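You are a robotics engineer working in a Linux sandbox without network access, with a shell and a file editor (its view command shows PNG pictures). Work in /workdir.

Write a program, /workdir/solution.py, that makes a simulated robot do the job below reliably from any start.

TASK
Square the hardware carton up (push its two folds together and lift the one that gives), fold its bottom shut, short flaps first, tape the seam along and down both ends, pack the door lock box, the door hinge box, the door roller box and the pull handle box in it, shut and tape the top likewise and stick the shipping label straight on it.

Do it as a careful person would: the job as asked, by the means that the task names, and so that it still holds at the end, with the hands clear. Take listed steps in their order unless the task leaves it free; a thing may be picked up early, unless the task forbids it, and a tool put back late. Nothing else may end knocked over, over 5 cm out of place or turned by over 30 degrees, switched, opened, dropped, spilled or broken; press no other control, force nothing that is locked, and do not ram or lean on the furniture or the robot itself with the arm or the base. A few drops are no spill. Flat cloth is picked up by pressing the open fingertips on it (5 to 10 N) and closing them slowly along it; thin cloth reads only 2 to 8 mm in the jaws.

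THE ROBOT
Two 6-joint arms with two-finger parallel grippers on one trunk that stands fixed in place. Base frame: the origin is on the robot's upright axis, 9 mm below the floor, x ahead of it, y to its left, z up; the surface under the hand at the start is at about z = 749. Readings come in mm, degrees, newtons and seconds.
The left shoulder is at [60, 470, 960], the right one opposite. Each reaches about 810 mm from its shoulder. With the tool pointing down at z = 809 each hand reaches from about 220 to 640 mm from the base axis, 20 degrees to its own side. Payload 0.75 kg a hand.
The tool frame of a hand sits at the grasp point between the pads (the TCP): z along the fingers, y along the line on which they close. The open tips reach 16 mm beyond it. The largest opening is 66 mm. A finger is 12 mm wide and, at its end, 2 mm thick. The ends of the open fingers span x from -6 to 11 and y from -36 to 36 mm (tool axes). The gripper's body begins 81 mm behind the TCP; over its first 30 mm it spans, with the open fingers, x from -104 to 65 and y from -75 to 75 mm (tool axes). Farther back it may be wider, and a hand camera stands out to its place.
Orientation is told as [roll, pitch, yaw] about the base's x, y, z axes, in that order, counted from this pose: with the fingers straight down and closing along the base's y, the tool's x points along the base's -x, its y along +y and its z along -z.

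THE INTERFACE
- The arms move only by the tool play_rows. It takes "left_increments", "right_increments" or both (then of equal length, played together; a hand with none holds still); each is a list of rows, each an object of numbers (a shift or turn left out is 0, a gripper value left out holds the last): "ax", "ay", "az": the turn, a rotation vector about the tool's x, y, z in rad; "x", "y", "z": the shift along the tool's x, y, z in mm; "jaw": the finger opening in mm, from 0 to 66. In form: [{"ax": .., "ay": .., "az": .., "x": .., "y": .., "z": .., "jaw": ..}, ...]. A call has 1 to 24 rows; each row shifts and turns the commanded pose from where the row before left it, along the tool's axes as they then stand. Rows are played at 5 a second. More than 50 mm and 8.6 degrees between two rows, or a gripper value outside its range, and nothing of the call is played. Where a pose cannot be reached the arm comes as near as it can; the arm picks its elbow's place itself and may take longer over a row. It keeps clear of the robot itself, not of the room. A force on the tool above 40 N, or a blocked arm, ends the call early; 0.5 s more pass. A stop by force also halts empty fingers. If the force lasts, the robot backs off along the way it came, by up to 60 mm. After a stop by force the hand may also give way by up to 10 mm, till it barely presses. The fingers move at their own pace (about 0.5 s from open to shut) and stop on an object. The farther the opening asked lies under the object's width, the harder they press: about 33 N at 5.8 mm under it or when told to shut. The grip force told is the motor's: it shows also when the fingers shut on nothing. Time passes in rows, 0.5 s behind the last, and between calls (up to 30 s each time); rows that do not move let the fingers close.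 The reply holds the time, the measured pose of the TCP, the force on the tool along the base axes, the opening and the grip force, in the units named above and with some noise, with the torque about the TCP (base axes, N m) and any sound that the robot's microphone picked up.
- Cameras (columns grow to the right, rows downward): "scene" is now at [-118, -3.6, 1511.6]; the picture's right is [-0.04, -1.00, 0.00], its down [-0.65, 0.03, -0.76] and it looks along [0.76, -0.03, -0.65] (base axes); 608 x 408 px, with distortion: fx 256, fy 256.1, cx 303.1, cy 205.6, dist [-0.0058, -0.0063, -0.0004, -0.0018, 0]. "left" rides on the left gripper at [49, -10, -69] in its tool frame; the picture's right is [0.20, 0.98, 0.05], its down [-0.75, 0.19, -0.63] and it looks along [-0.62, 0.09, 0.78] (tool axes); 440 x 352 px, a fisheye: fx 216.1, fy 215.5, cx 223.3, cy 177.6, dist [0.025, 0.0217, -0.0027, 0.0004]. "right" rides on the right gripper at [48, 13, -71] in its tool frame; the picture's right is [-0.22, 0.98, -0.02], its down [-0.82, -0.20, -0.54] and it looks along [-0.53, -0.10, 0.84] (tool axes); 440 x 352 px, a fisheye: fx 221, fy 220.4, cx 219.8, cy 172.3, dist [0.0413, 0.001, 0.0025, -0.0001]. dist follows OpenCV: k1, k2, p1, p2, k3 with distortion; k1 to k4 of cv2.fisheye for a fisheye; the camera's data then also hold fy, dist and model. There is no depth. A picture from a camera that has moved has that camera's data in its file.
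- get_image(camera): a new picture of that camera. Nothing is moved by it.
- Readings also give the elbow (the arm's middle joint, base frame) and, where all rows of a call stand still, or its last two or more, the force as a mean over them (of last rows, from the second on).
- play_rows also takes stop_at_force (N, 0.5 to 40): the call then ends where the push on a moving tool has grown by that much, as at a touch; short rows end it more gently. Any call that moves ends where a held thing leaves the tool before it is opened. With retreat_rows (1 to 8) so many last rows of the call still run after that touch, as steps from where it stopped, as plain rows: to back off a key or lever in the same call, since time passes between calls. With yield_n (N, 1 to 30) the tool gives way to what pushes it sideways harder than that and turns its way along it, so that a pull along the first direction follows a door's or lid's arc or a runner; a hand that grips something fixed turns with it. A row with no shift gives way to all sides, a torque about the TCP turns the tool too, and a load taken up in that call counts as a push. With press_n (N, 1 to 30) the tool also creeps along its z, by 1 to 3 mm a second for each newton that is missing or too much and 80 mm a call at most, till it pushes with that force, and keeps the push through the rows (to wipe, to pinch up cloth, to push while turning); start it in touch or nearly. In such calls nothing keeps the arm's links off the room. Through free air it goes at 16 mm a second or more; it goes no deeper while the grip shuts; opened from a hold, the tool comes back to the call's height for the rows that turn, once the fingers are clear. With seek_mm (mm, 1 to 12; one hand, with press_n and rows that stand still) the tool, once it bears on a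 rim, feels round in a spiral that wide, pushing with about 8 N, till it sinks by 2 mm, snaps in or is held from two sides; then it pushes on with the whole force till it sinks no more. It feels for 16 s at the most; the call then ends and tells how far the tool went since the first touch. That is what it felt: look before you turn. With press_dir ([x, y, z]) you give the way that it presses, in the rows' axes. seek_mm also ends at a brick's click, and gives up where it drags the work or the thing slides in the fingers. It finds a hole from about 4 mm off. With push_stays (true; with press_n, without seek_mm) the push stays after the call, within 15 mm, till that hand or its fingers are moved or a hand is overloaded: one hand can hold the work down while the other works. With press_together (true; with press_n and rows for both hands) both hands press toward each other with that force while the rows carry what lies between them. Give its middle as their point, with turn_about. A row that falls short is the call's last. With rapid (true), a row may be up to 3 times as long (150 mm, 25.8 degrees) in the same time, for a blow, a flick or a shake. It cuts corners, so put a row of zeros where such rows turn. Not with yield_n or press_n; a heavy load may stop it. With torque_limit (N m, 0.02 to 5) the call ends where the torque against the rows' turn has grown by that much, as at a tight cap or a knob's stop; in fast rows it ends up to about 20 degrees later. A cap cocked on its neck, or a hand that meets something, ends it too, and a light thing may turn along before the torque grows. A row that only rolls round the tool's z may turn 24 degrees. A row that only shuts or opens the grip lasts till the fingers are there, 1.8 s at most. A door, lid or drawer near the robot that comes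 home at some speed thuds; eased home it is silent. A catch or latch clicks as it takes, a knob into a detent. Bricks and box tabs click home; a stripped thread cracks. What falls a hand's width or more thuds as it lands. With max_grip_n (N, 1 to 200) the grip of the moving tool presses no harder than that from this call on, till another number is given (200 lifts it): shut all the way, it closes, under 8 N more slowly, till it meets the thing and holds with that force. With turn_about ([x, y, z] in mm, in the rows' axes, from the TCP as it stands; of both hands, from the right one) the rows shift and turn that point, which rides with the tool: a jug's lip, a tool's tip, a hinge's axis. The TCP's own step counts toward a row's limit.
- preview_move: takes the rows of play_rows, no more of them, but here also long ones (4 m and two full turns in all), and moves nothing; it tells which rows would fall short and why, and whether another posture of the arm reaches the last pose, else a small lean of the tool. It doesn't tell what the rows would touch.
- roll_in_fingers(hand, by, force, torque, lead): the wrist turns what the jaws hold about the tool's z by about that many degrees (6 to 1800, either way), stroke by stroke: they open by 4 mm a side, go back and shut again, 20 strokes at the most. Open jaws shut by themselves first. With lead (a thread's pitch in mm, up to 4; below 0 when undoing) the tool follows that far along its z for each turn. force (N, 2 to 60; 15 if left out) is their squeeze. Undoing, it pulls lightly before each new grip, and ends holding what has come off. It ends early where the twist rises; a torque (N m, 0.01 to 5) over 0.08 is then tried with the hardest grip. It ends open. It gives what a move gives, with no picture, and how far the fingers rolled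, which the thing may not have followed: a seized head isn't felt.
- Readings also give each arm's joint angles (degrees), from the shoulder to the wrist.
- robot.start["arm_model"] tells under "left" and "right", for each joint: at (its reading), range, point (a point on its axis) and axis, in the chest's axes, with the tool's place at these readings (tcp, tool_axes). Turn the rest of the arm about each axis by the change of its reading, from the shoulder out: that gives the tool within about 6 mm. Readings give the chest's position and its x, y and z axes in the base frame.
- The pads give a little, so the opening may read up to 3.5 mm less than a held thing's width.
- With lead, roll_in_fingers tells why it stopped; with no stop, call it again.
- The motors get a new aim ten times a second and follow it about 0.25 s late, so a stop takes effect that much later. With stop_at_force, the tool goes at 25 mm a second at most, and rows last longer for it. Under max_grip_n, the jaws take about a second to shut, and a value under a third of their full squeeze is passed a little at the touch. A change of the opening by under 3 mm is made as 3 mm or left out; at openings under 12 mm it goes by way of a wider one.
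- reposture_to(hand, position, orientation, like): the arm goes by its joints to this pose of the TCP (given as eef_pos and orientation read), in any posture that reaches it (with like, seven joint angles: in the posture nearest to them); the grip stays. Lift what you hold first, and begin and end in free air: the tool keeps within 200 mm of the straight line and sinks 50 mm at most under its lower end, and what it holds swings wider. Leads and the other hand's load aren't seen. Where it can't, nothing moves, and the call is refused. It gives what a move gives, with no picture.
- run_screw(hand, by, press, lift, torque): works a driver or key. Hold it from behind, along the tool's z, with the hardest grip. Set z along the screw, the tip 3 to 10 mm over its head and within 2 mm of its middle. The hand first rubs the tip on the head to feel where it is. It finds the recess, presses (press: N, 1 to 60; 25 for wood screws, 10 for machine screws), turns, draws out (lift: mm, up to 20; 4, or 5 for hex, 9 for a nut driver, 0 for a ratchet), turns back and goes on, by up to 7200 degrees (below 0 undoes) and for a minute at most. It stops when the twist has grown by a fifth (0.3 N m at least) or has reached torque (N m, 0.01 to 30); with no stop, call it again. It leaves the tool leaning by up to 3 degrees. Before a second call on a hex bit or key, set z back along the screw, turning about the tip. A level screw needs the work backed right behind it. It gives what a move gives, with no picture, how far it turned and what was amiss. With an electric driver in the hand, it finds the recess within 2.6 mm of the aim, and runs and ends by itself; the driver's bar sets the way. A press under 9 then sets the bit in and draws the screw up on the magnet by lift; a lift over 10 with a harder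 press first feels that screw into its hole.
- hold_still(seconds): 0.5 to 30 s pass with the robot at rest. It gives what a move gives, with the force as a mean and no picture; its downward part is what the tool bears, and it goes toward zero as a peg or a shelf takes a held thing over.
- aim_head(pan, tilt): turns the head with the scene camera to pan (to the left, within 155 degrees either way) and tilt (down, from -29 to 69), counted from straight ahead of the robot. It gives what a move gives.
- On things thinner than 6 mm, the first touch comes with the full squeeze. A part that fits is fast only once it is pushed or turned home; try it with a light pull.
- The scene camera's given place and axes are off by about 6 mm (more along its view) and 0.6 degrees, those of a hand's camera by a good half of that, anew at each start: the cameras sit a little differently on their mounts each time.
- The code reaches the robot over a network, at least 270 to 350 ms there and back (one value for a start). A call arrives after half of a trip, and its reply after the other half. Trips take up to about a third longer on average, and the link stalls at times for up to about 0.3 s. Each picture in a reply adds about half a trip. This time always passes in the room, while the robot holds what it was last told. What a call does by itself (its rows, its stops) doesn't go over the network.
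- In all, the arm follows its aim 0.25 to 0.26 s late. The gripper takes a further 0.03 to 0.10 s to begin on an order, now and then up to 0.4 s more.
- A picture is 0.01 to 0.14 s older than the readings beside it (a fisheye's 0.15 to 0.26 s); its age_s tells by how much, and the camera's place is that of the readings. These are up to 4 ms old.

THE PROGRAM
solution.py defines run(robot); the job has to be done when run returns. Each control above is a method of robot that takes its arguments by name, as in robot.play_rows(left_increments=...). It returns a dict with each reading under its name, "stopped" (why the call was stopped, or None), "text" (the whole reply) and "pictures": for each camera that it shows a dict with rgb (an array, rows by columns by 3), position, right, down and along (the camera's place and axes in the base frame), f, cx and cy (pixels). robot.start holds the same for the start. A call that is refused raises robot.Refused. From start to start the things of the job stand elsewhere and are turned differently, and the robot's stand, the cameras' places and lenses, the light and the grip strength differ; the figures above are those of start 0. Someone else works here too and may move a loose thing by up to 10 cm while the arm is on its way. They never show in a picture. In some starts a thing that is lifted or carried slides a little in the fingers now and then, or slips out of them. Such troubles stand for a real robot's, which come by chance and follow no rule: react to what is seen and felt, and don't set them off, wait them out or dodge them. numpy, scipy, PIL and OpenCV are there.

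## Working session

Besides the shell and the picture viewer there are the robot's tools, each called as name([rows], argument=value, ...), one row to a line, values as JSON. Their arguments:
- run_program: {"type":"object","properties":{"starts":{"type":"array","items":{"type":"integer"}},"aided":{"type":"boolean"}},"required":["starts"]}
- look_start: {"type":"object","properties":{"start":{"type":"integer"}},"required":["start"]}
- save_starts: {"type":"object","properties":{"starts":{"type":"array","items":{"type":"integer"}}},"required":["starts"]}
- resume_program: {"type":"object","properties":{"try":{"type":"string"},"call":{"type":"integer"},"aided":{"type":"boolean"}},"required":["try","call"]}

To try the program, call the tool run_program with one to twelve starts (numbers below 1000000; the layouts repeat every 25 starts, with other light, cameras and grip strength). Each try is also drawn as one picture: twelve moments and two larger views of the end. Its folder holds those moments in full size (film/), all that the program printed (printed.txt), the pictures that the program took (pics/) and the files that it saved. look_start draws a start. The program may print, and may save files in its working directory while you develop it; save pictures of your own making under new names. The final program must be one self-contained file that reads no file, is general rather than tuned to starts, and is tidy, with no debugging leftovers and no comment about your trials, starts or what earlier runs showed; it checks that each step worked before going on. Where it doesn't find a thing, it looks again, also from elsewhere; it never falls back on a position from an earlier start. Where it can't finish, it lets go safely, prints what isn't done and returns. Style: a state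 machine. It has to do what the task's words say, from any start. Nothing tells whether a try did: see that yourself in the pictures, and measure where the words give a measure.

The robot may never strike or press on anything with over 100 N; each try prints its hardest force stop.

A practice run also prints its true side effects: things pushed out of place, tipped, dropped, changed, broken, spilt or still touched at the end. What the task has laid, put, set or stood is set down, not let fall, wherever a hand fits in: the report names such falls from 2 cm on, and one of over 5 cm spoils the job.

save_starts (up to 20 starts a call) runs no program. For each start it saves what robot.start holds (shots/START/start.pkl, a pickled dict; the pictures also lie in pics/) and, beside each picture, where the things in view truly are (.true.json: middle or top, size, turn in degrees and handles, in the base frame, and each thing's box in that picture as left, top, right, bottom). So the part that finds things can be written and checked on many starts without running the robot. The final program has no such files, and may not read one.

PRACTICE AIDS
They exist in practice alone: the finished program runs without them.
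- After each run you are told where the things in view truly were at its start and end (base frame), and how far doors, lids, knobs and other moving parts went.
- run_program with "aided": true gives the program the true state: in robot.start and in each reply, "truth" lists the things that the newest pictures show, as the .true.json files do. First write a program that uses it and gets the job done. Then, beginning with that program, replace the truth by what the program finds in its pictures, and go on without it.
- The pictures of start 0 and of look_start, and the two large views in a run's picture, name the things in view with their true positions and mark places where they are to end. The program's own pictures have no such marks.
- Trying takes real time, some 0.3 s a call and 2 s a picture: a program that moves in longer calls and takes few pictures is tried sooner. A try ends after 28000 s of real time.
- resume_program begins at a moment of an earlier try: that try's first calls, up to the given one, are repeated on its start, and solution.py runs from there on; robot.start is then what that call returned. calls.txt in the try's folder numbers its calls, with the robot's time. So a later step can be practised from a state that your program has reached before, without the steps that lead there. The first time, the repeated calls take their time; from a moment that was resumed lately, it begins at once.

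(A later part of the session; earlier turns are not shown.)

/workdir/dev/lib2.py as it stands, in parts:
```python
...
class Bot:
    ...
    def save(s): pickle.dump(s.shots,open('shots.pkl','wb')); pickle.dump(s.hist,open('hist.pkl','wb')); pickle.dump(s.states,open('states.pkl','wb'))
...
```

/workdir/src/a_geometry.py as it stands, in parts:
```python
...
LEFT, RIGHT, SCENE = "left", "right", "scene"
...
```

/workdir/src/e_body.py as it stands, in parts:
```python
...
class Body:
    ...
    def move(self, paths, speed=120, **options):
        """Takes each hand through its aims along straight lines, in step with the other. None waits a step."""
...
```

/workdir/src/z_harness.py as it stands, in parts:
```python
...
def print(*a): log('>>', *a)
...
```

```bash
cd /workdir && ./ed g <<'E'
        body.move({LEFT: rest}, 40)
=>
        body.move({LEFT: rest}, 40)
        body.arms[LEFT].relax()
E
./ed b <<'E'
    def bent_alike(self, q):
=>
    def relax(self):
        """At rest there is no friction to overcome, and aiming beyond it only adds to the force that the robot reads."""
        self.trend = np.zeros(6)

    def bent_alike(self, q):
E
./ed f <<'E'
((60, 6), (75, 6), (90, 12))]
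=>
((60, 6), (75, 6), (90, 11))]
E
./mk && (timeout 560 python3 dev/dl.py 0,3,9,10,12 > /tmp/d1 2>&1 & timeout 560 python3 dev/dl.py 8,15,17,18,20 > /tmp/d2 2>&1; wait; cat /tmp/d1 /tmp/d2 | cut -c1-400)
```

```text
0 344,25 -28 ['430,60,-134'] slide5 park2 pack4 (10, 38, 90) [] {'fold_short_flaps': [0, 12, 6]} [] 36s
3 360,-5 -28 ['470,30,-104'] slide3 park1 pack4 (25, 38, 90) [] {'stand_up': [0, 12, 5], 'fold_short_flaps': [0, 11, 6]} [] 36s
9 352,10 -32 ['450,30,-128'] slide1 park3 pack4 (10, 54, 90) ['250,122>300,208'] {'fold_short_flaps': [13, 11, 0], 'fold_long_flaps': [19, 11, 0], 'tape': [0, 10, 48], 'put_gun_back': [0, 7, 74], 'turn_over': [17, 9, -2], 'spread_flaps': [23, 11, -2]} [] 23s
10 380,-20 -35 ['480,0,-116'] slide3 park3 pack4 (10, 46, 90) [] {'fold_short_flaps': [8, 12, 3], 'put_gun_back': [6, 9, -6], 'turn_over': [8, 12, 4], 'pack': [11, 8, 1]} [] 15s
12 380,10 -35 ['470,30,-110'] slide4 park4 pack4 (25, 38, 90) ['251,338>347,364'] {'stand_up': [0, 10, 16], 'tape': [1, 9, 50], 'lay_label': [25, 7, 4]} [] 40s
8 360,10 -28 ['470,15,-122'] slide1 park1 pack4 (25, 38, 90) [] {'fold_short_flaps': [0, 11, 6], 'fold_long_flaps': [1, 10, 49], 'put_gun_back': [2, 9, 129], 'pack': [0, 10, 52]} [] 33s
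15 380,-5 -32 ['480,0,-98'] slide1 park5 pack4 (10, 38, 90) ['650,-86>600,1', '600,1>600,101', '600,101>574,197'] {'stand_up': [8, 11, 3], 'put_gun_back': [0, 11, 180]} [] 16s
17 360,25 -32 ['460,30,-128'] slide3 park3 pack4 (10, 38, 90) [] {'turn_over': [17, 11, 4], 'spread_flaps': [23, 12, 4]} [] 36s
18 380,-20 -35 ['470,0,-116'] slide1 park3 pack4 (25, 46, 90) ['588,69>538,156'] {'fold_short_flaps': [9, 12, 2], 'turn_over': [8, 12, 3]} [] 19s
20 360,-5 -28 ['430,75,-134'] slide3 park2 pack4 (10, 38, 90) [] {'fold_short_flaps': [0, 11, -2]} [] 31s
```

run_program(starts=[75,78,83,85,87,92,93,95], aided=true)

```text
start 75: the program ran to its end; ended at 1118 s after 475 calls; force stops 0; side effects: none; picture: runs/125_start75/film.png
truly, at the start (base frame, mm): hardware carton middle [376.0, 124.0, 751.0], turned -56.0 degrees; door lock box middle [589.0, 417.0, 767.0], turned 0.0 degrees; hardware carton inside top [339.0, 99.0, 827.0], turned -56.0 degrees; door hinge box middle [386.0, 393.0, 764.0], turned -174.0 degrees; door roller box middle [343.0, 303.0, 768.0], turned -27.0 degrees; pull handle box middle [615.0, 177.0, 763.0], turned 74.0 degrees; shipping label middle [465.0, -204.0, 824.0], turned -78.0 degrees; hardware carton back bottom flap middle [385.0, -50.0, 760.0], turned to 0.0 degrees (shut 90.0, open 0.0); hardware carton back wall middle [459.0, -1.0, 760.0], turned to 178.0 degrees (shut 90.0, open 0.0); hardware carton front bottom flap middle [302.0, 75.0, 751.0], turned to 0.0 degrees (shut 90.0, open 0.0); hardware carton left bottom flap middle [289.0, 102.0, 757.0], turned to 0.0 degrees (shut 90.0, open 0.0); hardware carton left wall middle [359.0, 149.0, 757.0], turned to 2.0 degrees (shut 90.0, open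 0.0); hardware carton back top flap middle [533.0, 48.0, 760.0], turned to 0.0 degrees (shut 90.0, open 0.0); label feeder middle [491.0, -199.0, 786.0], turned -78.0 degrees; hardware carton front top flap middle [450.0, 173.0, 751.0], turned to 0.0 degrees (shut 90.0, open 0.0); hardware carton left top flap middle [430.0, 196.0, 757.0], turned to 0.0 degrees (shut 90.0, open 0.0)
truly, at the end (base frame, mm): hardware carton middle [327.0, -46.0, 801.0], turned 153.0 degrees; hardware carton inside top [361.0, 23.0, 757.0], turned 153.0 degrees; shipping label middle [345.0, -6.0, 854.0], turned -117.0 degrees; red tape gun middle [449.0, -380.0, 778.0], turned -12.0 degrees; label feeder middle [491.0, -199.0, 786.0], turned -78.0 degrees; hardware carton back wall middle [391.0, 94.0, 801.0], turned to 92.3 degrees (shut 90.0, open 0.0); hardware carton back top flap middle [373.0, 60.0, 852.0], turned to 90.2 degrees (shut 90.0, open 0.0); hardware carton right top flap middle [298.0, 56.0, 848.0], turned to 90.0 degrees (shut 90.0, open 0.0); hardware carton right wall middle [263.0, 72.0, 801.0], turned to 87.7 degrees (shut 90.0, open 0.0)
truly, parts that move: hardware carton back bottom flap turns from 90 (shut) to 0 (open) degrees: 0 at the start, 0 to 90.3 on the way, 90.2 at the end; hardware carton back wall turns from 90 (shut) to 0 (open) degrees: 178 at the start, 45 to 178 on the way, 92.3 at the end; hardware carton front bottom flap turns from 90 (shut) to 0 (open) degrees: 0 at the start, 0 to 90.3 on the way, 90 at the end; hardware carton left bottom flap turns from 90 (shut) to 0 (open) degrees: 0 at the start, 0 to 104.7 on the way, 89.7 at the end; hardware carton left wall turns from 90 (shut) to 0 (open) degrees: 2 at the start, 2 to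 135 on the way, 87.7 at the end; hardware carton back top flap turns from 90 (shut) to 0 (open) degrees: 0 at the start, -50.9 to 90.3 on the way, 90.2 at the end; hardware carton front top flap turns from 90 (shut) to 0 (open) degrees: 0 at the start, -53.8 to 90.3 on the way, 90.3 at the end; hardware carton left top flap turns from 90 (shut) to 0 (open) degrees: 0 at the start, 0 to 144.1 on the way, 90 at the end

start 78: the program ran to its end; ended at 1242 s after 504 calls; force stops 0; side effects: none; picture: runs/125_start78/film.png
truly, at the start (base frame, mm): door lock box middle [404.0, 428.0, 761.0], turned 166.0 degrees; hardware carton inside top [460.0, 154.0, 823.0], turned -84.0 degrees; door hinge box middle [318.0, 133.0, 759.0], turned -104.0 degrees; door roller box middle [641.0, 407.0, 762.0], turned 114.0 degrees; pull handle box middle [534.0, 424.0, 758.0], turned 147.0 degrees; shipping label middle [601.0, -153.0, 820.0], turned -100.0 degrees; hardware carton back bottom flap middle [433.0, 0.0, 756.0], turned to 0.0 degrees (shut 90.0, open 0.0); hardware carton front bottom flap middle [416.0, 149.0, 746.0], turned to 0.0 degrees (shut 90.0, open 0.0); hardware carton back wall middle [521.0, 10.0, 756.0], turned to 178.0 degrees (shut 90.0, open 0.0); hardware carton left bottom flap middle [417.0, 179.0, 753.0], turned to 0.0 degrees (shut 90.0, open 0.0); hardware carton left wall middle [501.0, 188.0, 753.0], turned to 2.0 degrees (shut 90.0, open 0.0); red tape gun middle [432.0, -348.0, 774.0], turned 50.0 degrees; hardware carton back top flap middle [609.0, 19.0, 756.0], turned to 0.0 degrees (shut 90.0, open 0.0); label feeder middle [626.0, -158.0, 782.0], turned -100.0 degrees; hardware carton left top flap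 middle [586.0, 198.0, 753.0], turned to 0.0 degrees (shut 90.0, open 0.0)
truly, at the end (base frame, mm): hardware carton middle [340.0, -64.0, 797.0], turned 149.0 degrees; hardware carton inside top [380.0, 2.0, 752.0], turned 149.0 degrees; shipping label middle [365.0, -24.0, 850.0], turned -120.0 degrees; red tape gun middle [436.0, -340.0, 774.0], turned 48.0 degrees; hardware carton back wall middle [414.0, 71.0, 797.0], turned to 92.5 degrees (shut 90.0, open 0.0); hardware carton right top flap middle [319.0, 40.0, 844.0], turned to 90.0 degrees (shut 90.0, open 0.0); hardware carton back top flap middle [395.0, 38.0, 848.0], turned to 90.2 degrees (shut 90.0, open 0.0); hardware carton right wall middle [286.0, 59.0, 797.0], turned to 87.5 degrees (shut 90.0, open 0.0); hardware carton front top flap middle [360.0, -31.0, 848.0], turned to 90.3 degrees (shut 90.0, open 0.0); hardware carton left top flap middle [435.0, -33.0, 844.0], turned to 90.0 degrees (shut 90.0, open 0.0)
truly, parts that move: hardware carton back bottom flap turns from 90 (shut) to 0 (open) degrees: 0 at the start, -0.9 to 90.3 on the way, 90.2 at the end; hardware carton front bottom flap turns from 90 (shut) to 0 (open) degrees: 0 at the start, -1.8 to 90.3 on the way, 90.2 at the end; hardware carton back wall turns from 90 (shut) to 0 (open) degrees: 178 at the start, 45 to 178 on the way, 92.5 at the end; hardware carton left bottom flap turns from 90 (shut) to 0 (open) degrees: 0 at the start, 0 to 107.9 on the way, 89.7 at the end; hardware carton left wall turns from 90 (shut) to 0 (open) degrees: 2 at the start, 2 to 135 on the way, 87.5 at the end; hardware carton back top flap turns from 90 (shut) to 0 (open) degrees: 0 at the start, -49.1 to 90.3 on the way, 90.2 at the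 end; hardware carton left top flap turns from 90 (shut) to 0 (open) degrees: 0 at the start, 0 to 145.3 on the way, 90 at the end; hardware carton right bottom flap turns from 90 (shut) to 0 (open) degrees: -0 at the start, -0 to 147 on the way, 89.7 at the end

start 83: the program ran to its end; ended at 1044 s after 423 calls; force stops 0; side effects: none; picture: runs/125_start83/film.png
truly, at the start (base frame, mm): hardware carton middle [402.0, 158.0, 746.0], turned -98.0 degrees; door lock box middle [634.0, 340.0, 762.0], turned 86.0 degrees; hardware carton inside top [358.0, 164.0, 823.0], turned -98.0 degrees; door hinge box middle [479.0, 336.0, 759.0], turned 29.0 degrees; door roller box middle [316.0, 345.0, 763.0], turned -107.0 degrees; pull handle box middle [630.0, 223.0, 758.0], turned 177.0 degrees; shipping label middle [563.0, -188.0, 820.0], turned -123.0 degrees; hardware carton back wall middle [382.0, 9.0, 756.0], turned to 178.0 degrees (shut 90.0, open 0.0); hardware carton back bottom flap middle [294.0, 21.0, 756.0], turned to 0.0 degrees (shut 90.0, open 0.0); hardware carton back top flap middle [470.0, -3.0, 756.0], turned to 0.0 degrees (shut 90.0, open 0.0); hardware carton front bottom flap middle [314.0, 170.0, 746.0], turned to 0.0 degrees (shut 90.0, open 0.0); hardware carton left wall middle [406.0, 187.0, 753.0], turned to 2.0 degrees (shut 90.0, open 0.0); hardware carton left bottom flap middle [322.0, 199.0, 753.0], turned to 0.0 degrees (shut 90.0, open 0.0); hardware carton front top flap middle [490.0, 146.0, 746.0], turned to 0.0 degrees (shut 90.0, open 0.0); hardware carton left top flap middle [490.0, 176.0, 753.0], turned to 0.0 degrees (shut 90.0, open 0.0); label feeder middle [585.0, -202.0, 782.0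], turned -123.0 degrees
truly, at the end (base frame, mm): hardware carton middle [348.0, -26.0, 797.0], turned 150.0 degrees; hardware carton inside top [386.0, 40.0, 752.0], turned 150.0 degrees; shipping label middle [369.0, 14.0, 850.0], turned -119.0 degrees; red tape gun middle [414.0, -391.0, 774.0], turned -13.0 degrees; hardware carton right top flap middle [324.0, 77.0, 844.0], turned to 89.9 degrees (shut 90.0, open 0.0); hardware carton back wall middle [419.0, 110.0, 797.0], turned to 92.5 degrees (shut 90.0, open 0.0); hardware carton back top flap middle [400.0, 77.0, 848.0], turned to 90.2 degrees (shut 90.0, open 0.0); hardware carton right wall middle [290.0, 95.0, 797.0], turned to 87.5 degrees (shut 90.0, open 0.0); label feeder middle [585.0, -202.0, 782.0], turned -123.0 degrees
truly, parts that move: hardware carton back wall turns from 90 (shut) to 0 (open) degrees: 178 at the start, 45 to 178 on the way, 92.5 at the end; hardware carton back bottom flap turns from 90 (shut) to 0 (open) degrees: 0 at the start, -1.2 to 90.3 on the way, 90.2 at the end; hardware carton back top flap turns from 90 (shut) to 0 (open) degrees: 0 at the start, -51.4 to 90.3 on the way, 90.2 at the end; hardware carton front bottom flap turns from 90 (shut) to 0 (open) degrees: 0 at the start, 0 to 90.3 on the way, 90 at the end; hardware carton left wall turns from 90 (shut) to 0 (open) degrees: 2 at the start, 2 to 135 on the way, 87.5 at the end; hardware carton left bottom flap turns from 90 (shut) to 0 (open) degrees: 0 at the start, 0 to 105.3 on the way, 89.7 at the end; hardware carton front top flap turns from 90 (shut) to 0 (open) degrees: 0 at the start, -53.5 to 90.3 on the way, 90.3 at the end; hardware carton left top flap turns from 90 (shut) to 0 (open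) degrees: 0 at the start, 0 to 147.8 on the way, 90 at the end

start 85: the program ran to its end; ended at 1088 s after 443 calls; force stops 0; side effects: none; picture: runs/125_start85/film.png
truly, at the start (base frame, mm): door lock box middle [397.0, 265.0, 748.0], turned 88.0 degrees; hardware carton inside top [384.0, 48.0, 810.0], turned -118.0 degrees; door hinge box middle [592.0, 95.0, 746.0], turned 115.0 degrees; door roller box middle [508.0, 221.0, 749.0], turned 148.0 degrees; pull handle box middle [255.0, 223.0, 745.0], turned -40.0 degrees; shipping label middle [454.0, -318.0, 807.0], turned -61.0 degrees; hardware carton back wall middle [354.0, -106.0, 742.0], turned to 178.0 degrees (shut 90.0, open 0.0); hardware carton back bottom flap middle [276.0, -65.0, 742.0], turned to 0.0 degrees (shut 90.0, open 0.0); hardware carton back top flap middle [433.0, -147.0, 742.0], turned to 0.0 degrees (shut 90.0, open 0.0); hardware carton front bottom flap middle [345.0, 68.0, 733.0], turned to 0.0 degrees (shut 90.0, open 0.0); hardware carton left bottom flap middle [362.0, 93.0, 740.0], turned to 0.0 degrees (shut 90.0, open 0.0); hardware carton left wall middle [437.0, 54.0, 740.0], turned to 2.0 degrees (shut 90.0, open 0.0); label feeder middle [477.0, -305.0, 769.0], turned -61.0 degrees; hardware carton front top flap middle [502.0, -14.0, 733.0], turned to 0.0 degrees (shut 90.0, open 0.0); hardware carton left top flap middle [513.0, 15.0, 740.0], turned to 0.0 degrees (shut 90.0, open 0.0); leaflet middle [728.0, -166.0, 864.0], turned -97.0 degrees
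truly, at the end (base frame, mm): hardware carton middle [351.0, -26.0, 784.0], turned 144.0 degrees; hardware carton inside top [396.0, 36.0, 739.0], turned 144.0 degrees; shipping label middle [376.0, 13.0, 836.0], turned -124.0 degrees; red tape gun middle [375.0, -511.0, 761.0], turned -43.0 degrees; label feeder middle [477.0, -305.0, 769.0], turned -61.0 degrees; hardware carton right top flap middle [339.0, 80.0, 831.0], turned to 90.0 degrees (shut 90.0, open 0.0); hardware carton right wall middle [308.0, 101.0, 784.0], turned to 87.6 degrees (shut 90.0, open 0.0); hardware carton back top flap middle [414.0, 71.0, 834.0], turned to 90.2 degrees (shut 90.0, open 0.0); hardware carton back wall middle [437.0, 102.0, 784.0], turned to 92.4 degrees (shut 90.0, open 0.0)
truly, parts that move: hardware carton back wall turns from 90 (shut) to 0 (open) degrees: 178 at the start, 45 to 178 on the way, 92.4 at the end; hardware carton back bottom flap turns from 90 (shut) to 0 (open) degrees: 0 at the start, -0.4 to 90.3 on the way, 90 at the end; hardware carton back top flap turns from 90 (shut) to 0 (open) degrees: 0 at the start, -50.8 to 90.3 on the way, 90.2 at the end; hardware carton front bottom flap turns from 90 (shut) to 0 (open) degrees: 0 at the start, 0 to 90.3 on the way, 90 at the end; hardware carton left bottom flap turns from 90 (shut) to 0 (open) degrees: 0 at the start, 0 to 105.9 on the way, 89.7 at the end; hardware carton left wall turns from 90 (shut) to 0 (open) degrees: 2 at the start, 2 to 135 on the way, 87.6 at the end; hardware carton front top flap turns from 90 (shut) to 0 (open) degrees: 0 at the start, -52.7 to 90.3 on the way, 90.3 at the end; hardware carton left top flap turns from 90 (shut) to 0 (open) degrees: 0 at the start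, 0 to 147 on the way, 90 at the end

start 87: the program ran to its end; ended at 1166 s after 514 calls; force stops 0; side effects: none; picture: runs/125_start87/film.png
truly, at the start (base frame, mm): door lock box middle [512.0, 333.0, 752.0], turned 121.0 degrees; hardware carton inside top [447.0, 76.0, 814.0], turned -176.0 degrees; door hinge box middle [468.0, 240.0, 750.0], turned -30.0 degrees; door roller box middle [250.0, 337.0, 753.0], turned -87.0 degrees; pull handle box middle [359.0, 246.0, 749.0], turned 104.0 degrees; shipping label middle [497.0, -287.0, 811.0], turned -68.0 degrees; hardware carton back top flap middle [307.0, -67.0, 746.0], turned to 0.0 degrees (shut 90.0, open 0.0); hardware carton back wall middle [301.0, 21.0, 746.0], turned to 178.0 degrees (shut 90.0, open 0.0); hardware carton back bottom flap middle [295.0, 110.0, 746.0], turned to 0.0 degrees (shut 90.0, open 0.0); hardware carton front top flap middle [456.0, -57.0, 737.0], turned to 0.0 degrees (shut 90.0, open 0.0); hardware carton left bottom flap middle [474.0, 119.0, 744.0], turned to 0.0 degrees (shut 90.0, open 0.0); hardware carton front bottom flap middle [444.0, 120.0, 737.0], turned to 0.0 degrees (shut 90.0, open 0.0); hardware carton left top flap middle [486.0, -51.0, 744.0], turned to 0.0 degrees (shut 90.0, open 0.0); hardware carton left wall middle [480.0, 34.0, 744.0], turned to 2.0 degrees (shut 90.0, open 0.0); label feeder middle [521.0, -277.0, 773.0], turned -68.0 degrees
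truly, at the end (base frame, mm): hardware carton middle [331.0, -26.0, 788.0], turned 144.0 degrees; hardware carton inside top [377.0, 36.0, 743.0], turned 144.0 degrees; shipping label middle [352.0, 14.0, 840.0], turned -124.0 degrees; red tape gun middle [459.0, -484.0, 764.0], turned -23.0 degrees; label feeder middle [521.0, -277.0, 773.0], turned -68.0 degrees; hardware carton right top flap middle [320.0, 79.0, 835.0], turned to 89.9 degrees (shut 90.0, open 0.0); hardware carton right wall middle [288.0, 101.0, 788.0], turned to 87.5 degrees (shut 90.0, open 0.0); hardware carton back top flap middle [394.0, 71.0, 838.0], turned to 90.2 degrees (shut 90.0, open 0.0); hardware carton back wall middle [417.0, 101.0, 788.0], turned to 92.5 degrees (shut 90.0, open 0.0)
truly, parts that move: hardware carton back top flap turns from 90 (shut) to 0 (open) degrees: 0 at the start, -50.4 to 90.3 on the way, 90.2 at the end; hardware carton back wall turns from 90 (shut) to 0 (open) degrees: 178 at the start, 45 to 178 on the way, 92.5 at the end; hardware carton back bottom flap turns from 90 (shut) to 0 (open) degrees: 0 at the start, -1.2 to 90.3 on the way, 90.1 at the end; hardware carton front top flap turns from 90 (shut) to 0 (open) degrees: 0 at the start, -52.8 to 90.3 on the way, 90.3 at the end; hardware carton left bottom flap turns from 90 (shut) to 0 (open) degrees: 0 at the start, 0 to 101.7 on the way, 89.7 at the end; hardware carton front bottom flap turns from 90 (shut) to 0 (open) degrees: 0 at the start, 0 to 90.3 on the way, 90 at the end; hardware carton left top flap turns from 90 (shut) to 0 (open) degrees: 0 at the start, 0 to 146.4 on the way, 90 at the end; hardware carton left wall turns from 90 (shut) to 0 (open) degrees: 2 at the start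, 2 to 135 on the way, 87.5 at the end

start 92: the program ran to its end; ended at 1141 s after 466 calls; force stops 0; side effects: none; picture: runs/125_start92/film.png
truly, at the start (base frame, mm): hardware carton middle [372.0, 48.0, 739.0], turned -98.0 degrees; door lock box middle [483.0, 363.0, 755.0], turned 25.0 degrees; hardware carton inside top [328.0, 54.0, 816.0], turned -98.0 degrees; door hinge box middle [367.0, 244.0, 752.0], turned 95.0 degrees; door roller box middle [461.0, 269.0, 756.0], turned 46.0 degrees; pull handle box middle [597.0, 134.0, 751.0], turned -58.0 degrees; shipping label middle [538.0, -192.0, 812.0], turned -94.0 degrees; hardware carton back bottom flap middle [262.0, -88.0, 748.0], turned to 0.0 degrees (shut 90.0, open 0.0); hardware carton back wall middle [350.0, -101.0, 748.0], turned to 178.0 degrees (shut 90.0, open 0.0); hardware carton front bottom flap middle [284.0, 61.0, 739.0], turned to 0.0 degrees (shut 90.0, open 0.0); hardware carton left bottom flap middle [292.0, 90.0, 745.0], turned to 0.0 degrees (shut 90.0, open 0.0); hardware carton left wall middle [376.0, 77.0, 745.0], turned to 2.0 degrees (shut 90.0, open 0.0); hardware carton back top flap middle [438.0, -114.0, 748.0], turned to 0.0 degrees (shut 90.0, open 0.0); hardware carton front top flap middle [460.0, 35.0, 739.0], turned to 0.0 degrees (shut 90.0, open 0.0); hardware carton left top flap middle [460.0, 65.0, 745.0], turned to 0.0 degrees (shut 90.0, open 0.0); label feeder middle [564.0, -194.0, 775.0], turned -94.0 degrees
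truly, at the end (base frame, mm): hardware carton middle [334.0, -43.0, 790.0], turned 149.0 degrees; hardware carton inside top [374.0, 22.0, 745.0], turned 149.0 degrees; shipping label middle [359.0, -3.0, 842.0], turned -121.0 degrees; red tape gun middle [447.0, -449.0, 766.0], turned 6.0 degrees; label feeder middle [564.0, -194.0, 775.0], turned -94.0 degrees; hardware carton back wall middle [412.0, 89.0, 790.0], turned to 91.1 degrees (shut 90.0, open 0.0); hardware carton right top flap middle [315.0, 59.0, 836.0], turned to 89.9 degrees (shut 90.0, open 0.0); hardware carton back top flap middle [392.0, 57.0, 840.0], turned to 90.2 degrees (shut 90.0, open 0.0); hardware carton right wall middle [282.0, 79.0, 790.0], turned to 88.9 degrees (shut 90.0, open 0.0)
truly, parts that move: hardware carton back bottom flap turns from 90 (shut) to 0 (open) degrees: 0 at the start, -0.3 to 90.3 on the way, 90.2 at the end; hardware carton back wall turns from 90 (shut) to 0 (open) degrees: 178 at the start, 45 to 178 on the way, 91.1 at the end; hardware carton front bottom flap turns from 90 (shut) to 0 (open) degrees: 0 at the start, -1.1 to 90.3 on the way, 90 at the end; hardware carton left bottom flap turns from 90 (shut) to 0 (open) degrees: 0 at the start, 0 to 105.8 on the way, 89.7 at the end; hardware carton left wall turns from 90 (shut) to 0 (open) degrees: 2 at the start, 2 to 135 on the way, 88.9 at the end; hardware carton back top flap turns from 90 (shut) to 0 (open) degrees: 0 at the start, -50.6 to 90.3 on the way, 90.2 at the end; hardware carton front top flap turns from 90 (shut) to 0 (open) degrees: 0 at the start, -50.7 to 90.3 on the way, 90.3 at the end; hardware carton left top flap turns from 90 (shut) to 0 (open) degrees: 0 at the start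, 0 to 140.9 on the way, 90 at the end

start 93: the program ran to its end; ended at 1154 s after 501 calls; force stops 0; side effects: none; picture: runs/125_start93/film.png
truly, at the start (base frame, mm): door lock box middle [562.0, 281.0, 748.0], turned -80.0 degrees; hardware carton inside top [276.0, 2.0, 810.0], turned -92.0 degrees; door hinge box middle [438.0, 234.0, 745.0], turned 158.0 degrees; door roller box middle [588.0, 69.0, 749.0], turned -110.0 degrees; pull handle box middle [330.0, 262.0, 744.0], turned -49.0 degrees; shipping label middle [587.0, -270.0, 806.0], turned -83.0 degrees; hardware carton back wall middle [315.0, -150.0, 742.0], turned to 178.0 degrees (shut 90.0, open 0.0); hardware carton back top flap middle [404.0, -153.0, 742.0], turned to 0.0 degrees (shut 90.0, open 0.0); hardware carton back bottom flap middle [226.0, -146.0, 742.0], turned to 0.0 degrees (shut 90.0, open 0.0); hardware carton left wall middle [321.0, 30.0, 740.0], turned to 2.0 degrees (shut 90.0, open 0.0); hardware carton front top flap middle [409.0, -3.0, 733.0], turned to 0.0 degrees (shut 90.0, open 0.0); hardware carton left top flap middle [406.0, 27.0, 740.0], turned to 0.0 degrees (shut 90.0, open 0.0); hardware carton front bottom flap middle [232.0, 3.0, 733.0], turned to 0.0 degrees (shut 90.0, open 0.0); hardware carton left bottom flap middle [237.0, 33.0, 740.0], turned to 0.0 degrees (shut 90.0, open 0.0); label feeder middle [613.0, -267.0, 769.0], turned -83.0 degrees
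truly, at the end (base frame, mm): hardware carton middle [371.0, -72.0, 784.0], turned 151.0 degrees; shipping label middle [391.0, -30.0, 836.0], turned -119.0 degrees; red tape gun middle [560.0, -489.0, 760.0], turned -74.0 degrees; label feeder middle [613.0, -267.0, 769.0], turned -83.0 degrees; hardware carton front top flap middle [390.0, -39.0, 834.0], turned to 90.3 degrees (shut 90.0, open 0.0); hardware carton right top flap middle [348.0, 31.0, 830.0], turned to 90.0 degrees (shut 90.0, open 0.0); hardware carton back wall middle [443.0, 64.0, 784.0], turned to 91.9 degrees (shut 90.0, open 0.0); hardware carton right wall middle [314.0, 48.0, 784.0], turned to 88.1 degrees (shut 90.0, open 0.0)
truly, parts that move: hardware carton back wall turns from 90 (shut) to 0 (open) degrees: 178 at the start, 45.7 to 178 on the way, 91.9 at the end; hardware carton back top flap turns from 90 (shut) to 0 (open) degrees: 0 at the start, -48.6 to 90.3 on the way, 90.2 at the end; hardware carton back bottom flap turns from 90 (shut) to 0 (open) degrees: 0 at the start, -1.4 to 90.3 on the way, 90 at the end; hardware carton left wall turns from 90 (shut) to 0 (open) degrees: 2 at the start, 2 to 134.3 on the way, 88.1 at the end; hardware carton front top flap turns from 90 (shut) to 0 (open) degrees: 0 at the start, -53.5 to 90.3 on the way, 90.3 at the end; hardware carton left top flap turns from 90 (shut) to 0 (open) degrees: 0 at the start, 0 to 143 on the way, 90 at the end; hardware carton front bottom flap turns from 90 (shut) to 0 (open) degrees: 0 at the start, 0 to 90.3 on the way, 90 at the end; hardware carton left bottom flap turns from 90 (shut) to 0 (open) degrees: 0 at the start, 0 to 104.8 on the way, 89.7 at the end

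start 95: the program ran to its end; ended at 1162 s after 474 calls; force stops 0; side effects: none; picture: runs/125_start95/film.png
truly, at the start (base frame, mm): hardware carton middle [392.0, 156.0, 745.0], turned -100.0 degrees; door lock box middle [602.0, 461.0, 762.0], turned -69.0 degrees; hardware carton inside top [348.0, 164.0, 822.0], turned -100.0 degrees; door hinge box middle [407.0, 326.0, 759.0], turned 4.0 degrees; door roller box middle [572.0, 109.0, 763.0], turned 106.0 degrees; pull handle box middle [494.0, 431.0, 758.0], turned -106.0 degrees; shipping label middle [478.0, -174.0, 818.0], turned -79.0 degrees; hardware carton back bottom flap middle [278.0, 24.0, 754.0], turned to 0.0 degrees (shut 90.0, open 0.0); hardware carton back wall middle [366.0, 9.0, 754.0], turned to 178.0 degrees (shut 90.0, open 0.0); hardware carton front bottom flap middle [304.0, 172.0, 745.0], turned to 0.0 degrees (shut 90.0, open 0.0); hardware carton back top flap middle [454.0, -6.0, 754.0], turned to 0.0 degrees (shut 90.0, open 0.0); hardware carton left bottom flap middle [313.0, 201.0, 751.0], turned to 0.0 degrees (shut 90.0, open 0.0); hardware carton left wall middle [397.0, 186.0, 751.0], turned to 2.0 degrees (shut 90.0, open 0.0); hardware carton front top flap middle [479.0, 141.0, 745.0], turned to 0.0 degrees (shut 90.0, open 0.0); hardware carton left top flap middle [480.0, 172.0, 751.0], turned to 0.0 degrees (shut 90.0, open 0.0); label feeder middle [504.0, -169.0, 781.0], turned -79.0 degrees
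truly, at the end (base frame, mm): hardware carton middle [356.0, -71.0, 795.0], turned 156.0 degrees; hardware carton inside top [387.0, 0.0, 751.0], turned 156.0 degrees; shipping label middle [376.0, -28.0, 848.0], turned -114.0 degrees; red tape gun middle [428.0, -363.0, 772.0], turned 48.0 degrees; label feeder middle [505.0, -169.0, 781.0], turned -79.0 degrees; hardware carton back wall middle [415.0, 71.0, 795.0], turned to 91.3 degrees (shut 90.0, open 0.0); hardware carton front top flap middle [371.0, -36.0, 846.0], turned to 90.3 degrees (shut 90.0, open 0.0); hardware carton back top flap middle [399.0, 36.0, 846.0], turned to 90.2 degrees (shut 90.0, open 0.0); hardware carton right top flap middle [323.0, 29.0, 842.0], turned to 89.9 degrees (shut 90.0, open 0.0); hardware carton right wall middle [287.0, 43.0, 795.0], turned to 88.7 degrees (shut 90.0, open 0.0)
truly, parts that move: hardware carton back bottom flap turns from 90 (shut) to 0 (open) degrees: 0 at the start, -1.5 to 90.3 on the way, 90.2 at the end; hardware carton back wall turns from 90 (shut) to 0 (open) degrees: 178 at the start, 45.3 to 178 on the way, 91.3 at the end; hardware carton front bottom flap turns from 90 (shut) to 0 (open) degrees: 0 at the start, -0.1 to 90.3 on the way, 90 at the end; hardware carton back top flap turns from 90 (shut) to 0 (open) degrees: 0 at the start, -49.7 to 90.3 on the way, 90.2 at the end; hardware carton left bottom flap turns from 90 (shut) to 0 (open) degrees: 0 at the start, 0 to 104.7 on the way, 89.7 at the end; hardware carton left wall turns from 90 (shut) to 0 (open) degrees: 2 at the start, 2 to 134.7 on the way, 88.7 at the end; hardware carton front top flap turns from 90 (shut) to 0 (open) degrees: 0 at the start, -53.2 to 90.3 on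 the way, 90.3 at the end; hardware carton left top flap turns from 90 (shut) to 0 (open) degrees: 0 at the start, 0 to 155.5 on the way, 90 at the end
```

```bash
cd /workdir && ./ov 125
```

```text
-- 125_start75: The label is 1.0 degrees off the seam's line.|The job is done.|== end t=1118 cpu=77 mb=278|
-- 125_start78: pack: the pull handle box is not between the fingers|The label is 0.5 degrees off the seam's line.|The job is done.|== end t=1242 cpu=101 mb=288|
-- 125_start83: The label is 0.2 degrees off the seam's line.|The job is done.|== end t=1044 cpu=77 mb=285|
-- 125_start85: The label is 1.1 degrees off the seam's line.|The job is done.|== end t=1088 cpu=59 mb=292|
-- 125_start87: make_room: stopped in row 6 (left hand): the held thing left the tool; the commanded pose is now the measured one|The label is 1.2 degrees off the seam's line.|The job is done.|== end t=1166 cpu=84 mb=308|
-- 125_start92: pack: the pull handle box is not between the fingers|The label is 0.4 degrees off the seam's line.|The job is done.|== end t=1141 cpu=81 mb=288|
-- 125_start93: make_room: stopped in row 6 (left hand): the held thing left the tool; the commanded pose is now the measured one|pack: stopped in row 10 (left hand): the held thing left the tool; the commanded pose is now the measured one|The label is 0.0 degrees off the seam's line.|The job is done.|== end t=1154 cpu=77 mb=301|
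-- 125_start95: The label is 0.3 degrees off the seam's line.|The job is done.|== end t=1162 cpu=71 mb=274|
```

```bash
cd /workdir && ls && ls runs | tail -12 && ls runs/125_start93 runs/125_start93/film && wc -l src/*
```

```text
__pycache__
dev
ed
fv
lg
mk
ov
pics
rg
runs
sb
shots
sm
solution.py
src
start0
sv
tl
tp
v
124_start57
124_start59
124_start63
124_start65
125_start75
125_start78
125_start83
125_start85
125_start87
125_start92
125_start93
125_start95
runs/125_start93:
calls.txt
film
film.png
log.txt
pics
printed.txt
shots.pkl
solution.py
states.pkl

runs/125_start93/film:
00_0s.png
01_115s.png
02_216s.png
03_382s.png
04_521s.png
05_634s.png
06_763s.png
07_817s.png
08_910s.png
09_1017s.png
10_1047s.png
11_1154s.png
   170 src/a_geometry.py
   201 src/b_arm.py
   121 src/c_camera.py
   151 src/c_finding.py
   286 src/d_scene.py
   178 src/e_body.py
   395 src/f_paths.py
   694 src/g_job.py
   136 src/z_harness.py
  2332 total
```

View /workdir/runs/125_start93/film.png

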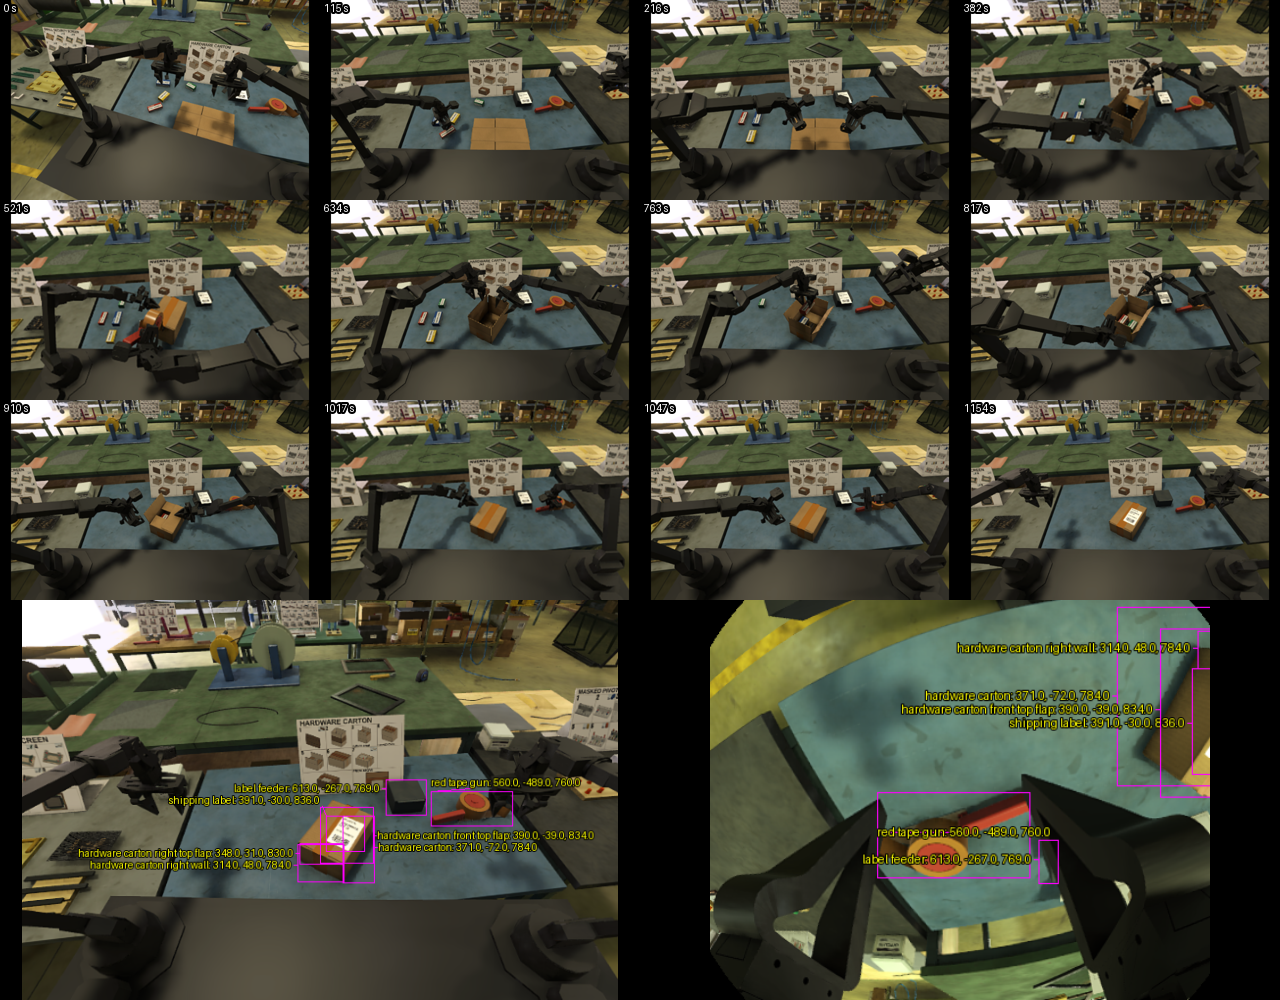

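```bash
cd /workdir && cat runs/125_start93/printed.txt | head -60; cat mk
```

```text
#!/usr/bin/env python3
"""mk [final] [until=a,b] [resume=RUN_startN:call] [extra=file] [away]"""
import sys,glob,pickle,py_compile
o=dict((a.split('=')+[1])[:2] for a in sys.argv[1:])
s=''.join(open(f).read() for f in sorted(glob.glob('/workdir/src/[a-y]_*.py')))
if 'final' not in o:
    r=None
    if 'resume' in o:
        d,n=o['resume'].split(':'); r=(int(n),pickle.load(open(f'/workdir/runs/{d}/states.pkl','rb'))[int(n)])
    s+=open('/workdir/src/z_harness.py').read()+f"UNTIL={o.get('until','').split(',')!r}\nAWAY={'away' in o}\nSTATE={o.get('state')!r}\nRESUME={r!r}\n"
    for f in o.get('extra','').split(','):
        if f: s+=open(f'/workdir/dev/{f}.py').read()
open('/workdir/solution.py','w').write(s); py_compile.compile('/workdir/solution.py',doraise=True)
```

```bash
cd /workdir && python3 -c "
from PIL import Image
import glob
ims=[]
for d in sorted(glob.glob('runs/125_*')):
    f=sorted(glob.glob(d+'/film/*.png'))[-1]
    im=Image.open(f); print(im.size)
    w,h=im.size
    ims.append(im.crop((int(w*.38),int(h*.42),int(w*.68),int(h*.78))).resize((350,282),Image.LANCZOS))
M=Image.new('RGB',(1400,564))
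for i,im in enumerate(ims): M.paste(im,((i%4)*350,(i//4)*282))
M.save('v/a.png')
"; ./ov 125 | head -60
```

```text
(640, 400)
(640, 400)
(640, 400)
(640, 400)
(640, 400)
(640, 400)
(640, 400)
(640, 400)
-- 125_start75: The label is 1.0 degrees off the seam's line.|The job is done.|== end t=1118 cpu=77 mb=278|
-- 125_start78: pack: the pull handle box is not between the fingers|The label is 0.5 degrees off the seam's line.|The job is done.|== end t=1242 cpu=101 mb=288|
-- 125_start83: The label is 0.2 degrees off the seam's line.|The job is done.|== end t=1044 cpu=77 mb=285|
-- 125_start85: The label is 1.1 degrees off the seam's line.|The job is done.|== end t=1088 cpu=59 mb=292|
-- 125_start87: make_room: stopped in row 6 (left hand): the held thing left the tool; the commanded pose is now the measured one|The label is 1.2 degrees off the seam's line.|The job is done.|== end t=1166 cpu=84 mb=308|
-- 125_start92: pack: the pull handle box is not between the fingers|The label is 0.4 degrees off the seam's line.|The job is done.|== end t=1141 cpu=81 mb=288|
-- 125_start93: make_room: stopped in row 6 (left hand): the held thing left the tool; the commanded pose is now the measured one|pack: stopped in row 10 (left hand): the held thing left the tool; the commanded pose is now the measured one|The label is 0.0 degrees off the seam's line.|The job is done.|== end t=1154 cpu=77 mb=301|
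-- 125_start95: The label is 0.3 degrees off the seam's line.|The job is done.|== end t=1162 cpu=71 mb=274|
```

View /workdir/v/a.png

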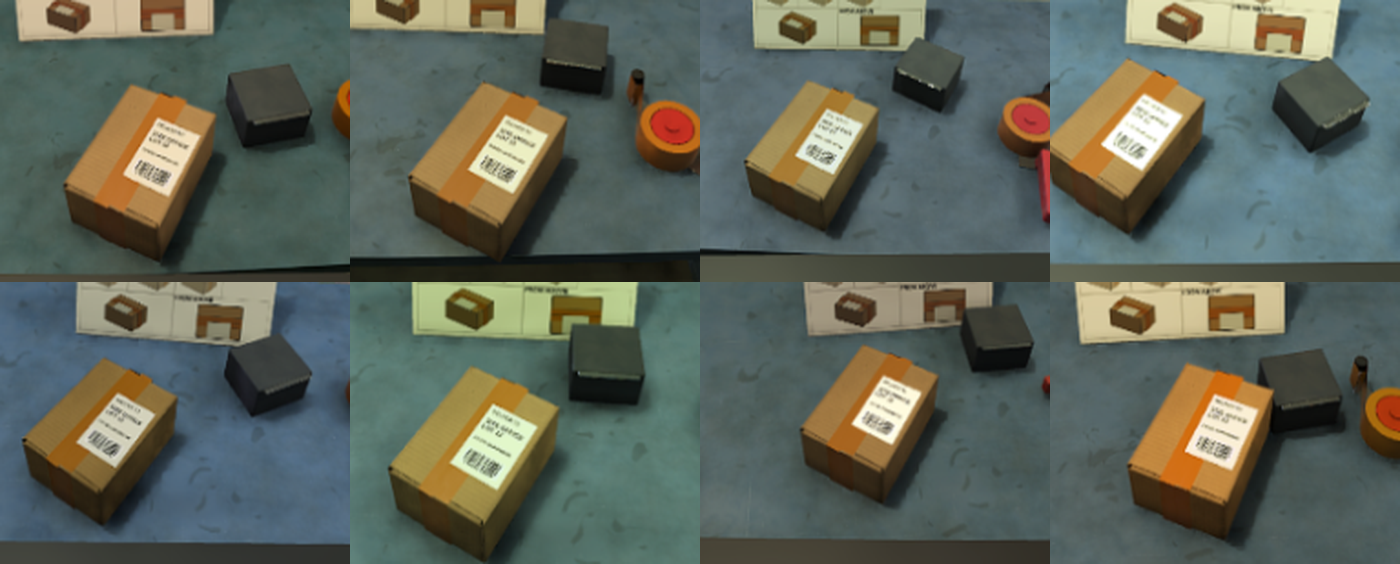

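```bash
cd /workdir && ./sb 125_start93 pack 4 6 260 | cut -c1-330; echo; ./sb 125_start78 pack 3 3 260 | cut -c1-330
```

```text
 #328 |l 435,462,814 (sl134) {box 0,1 0°}
 #331 |l 436,461,743 g38.5
 #332 |l 439,461,815 g38.5 [handle 440,461,816 y0 t1]
 #333 |l 477,271,979 e109,261,24 dq29 STOP stopped in row 10 (left hand): the held thing left the tool <<thud>> [handle 482,335,744 y-21 t0]
 #334 |l 479,269,988 e2,-1,9
 #335 |l 477,270,1022 e0,-1,13
 #336 |l 475,274,1103 e-2,1,15 f-12,4,-8
 #337 |l 424,296,1126 e1,0,11 f10,-5,6
 #339 |r 373,-274,998
 #340 |r 369,-299,1029

 #321 |l 535,424,832 e1,2,5 (sl135) {box 1,0 -0°}
 #324 |l 537,423,759 [handle 530,490,758 y147 t0]
 #325 |l 540,423,830 e4,-1,3
 #326 |l 543,423,834 e3,0,4
 #327 |l 543,424,865 e3,1,5
 #328 |l 542,424,943 e2,1,3
```

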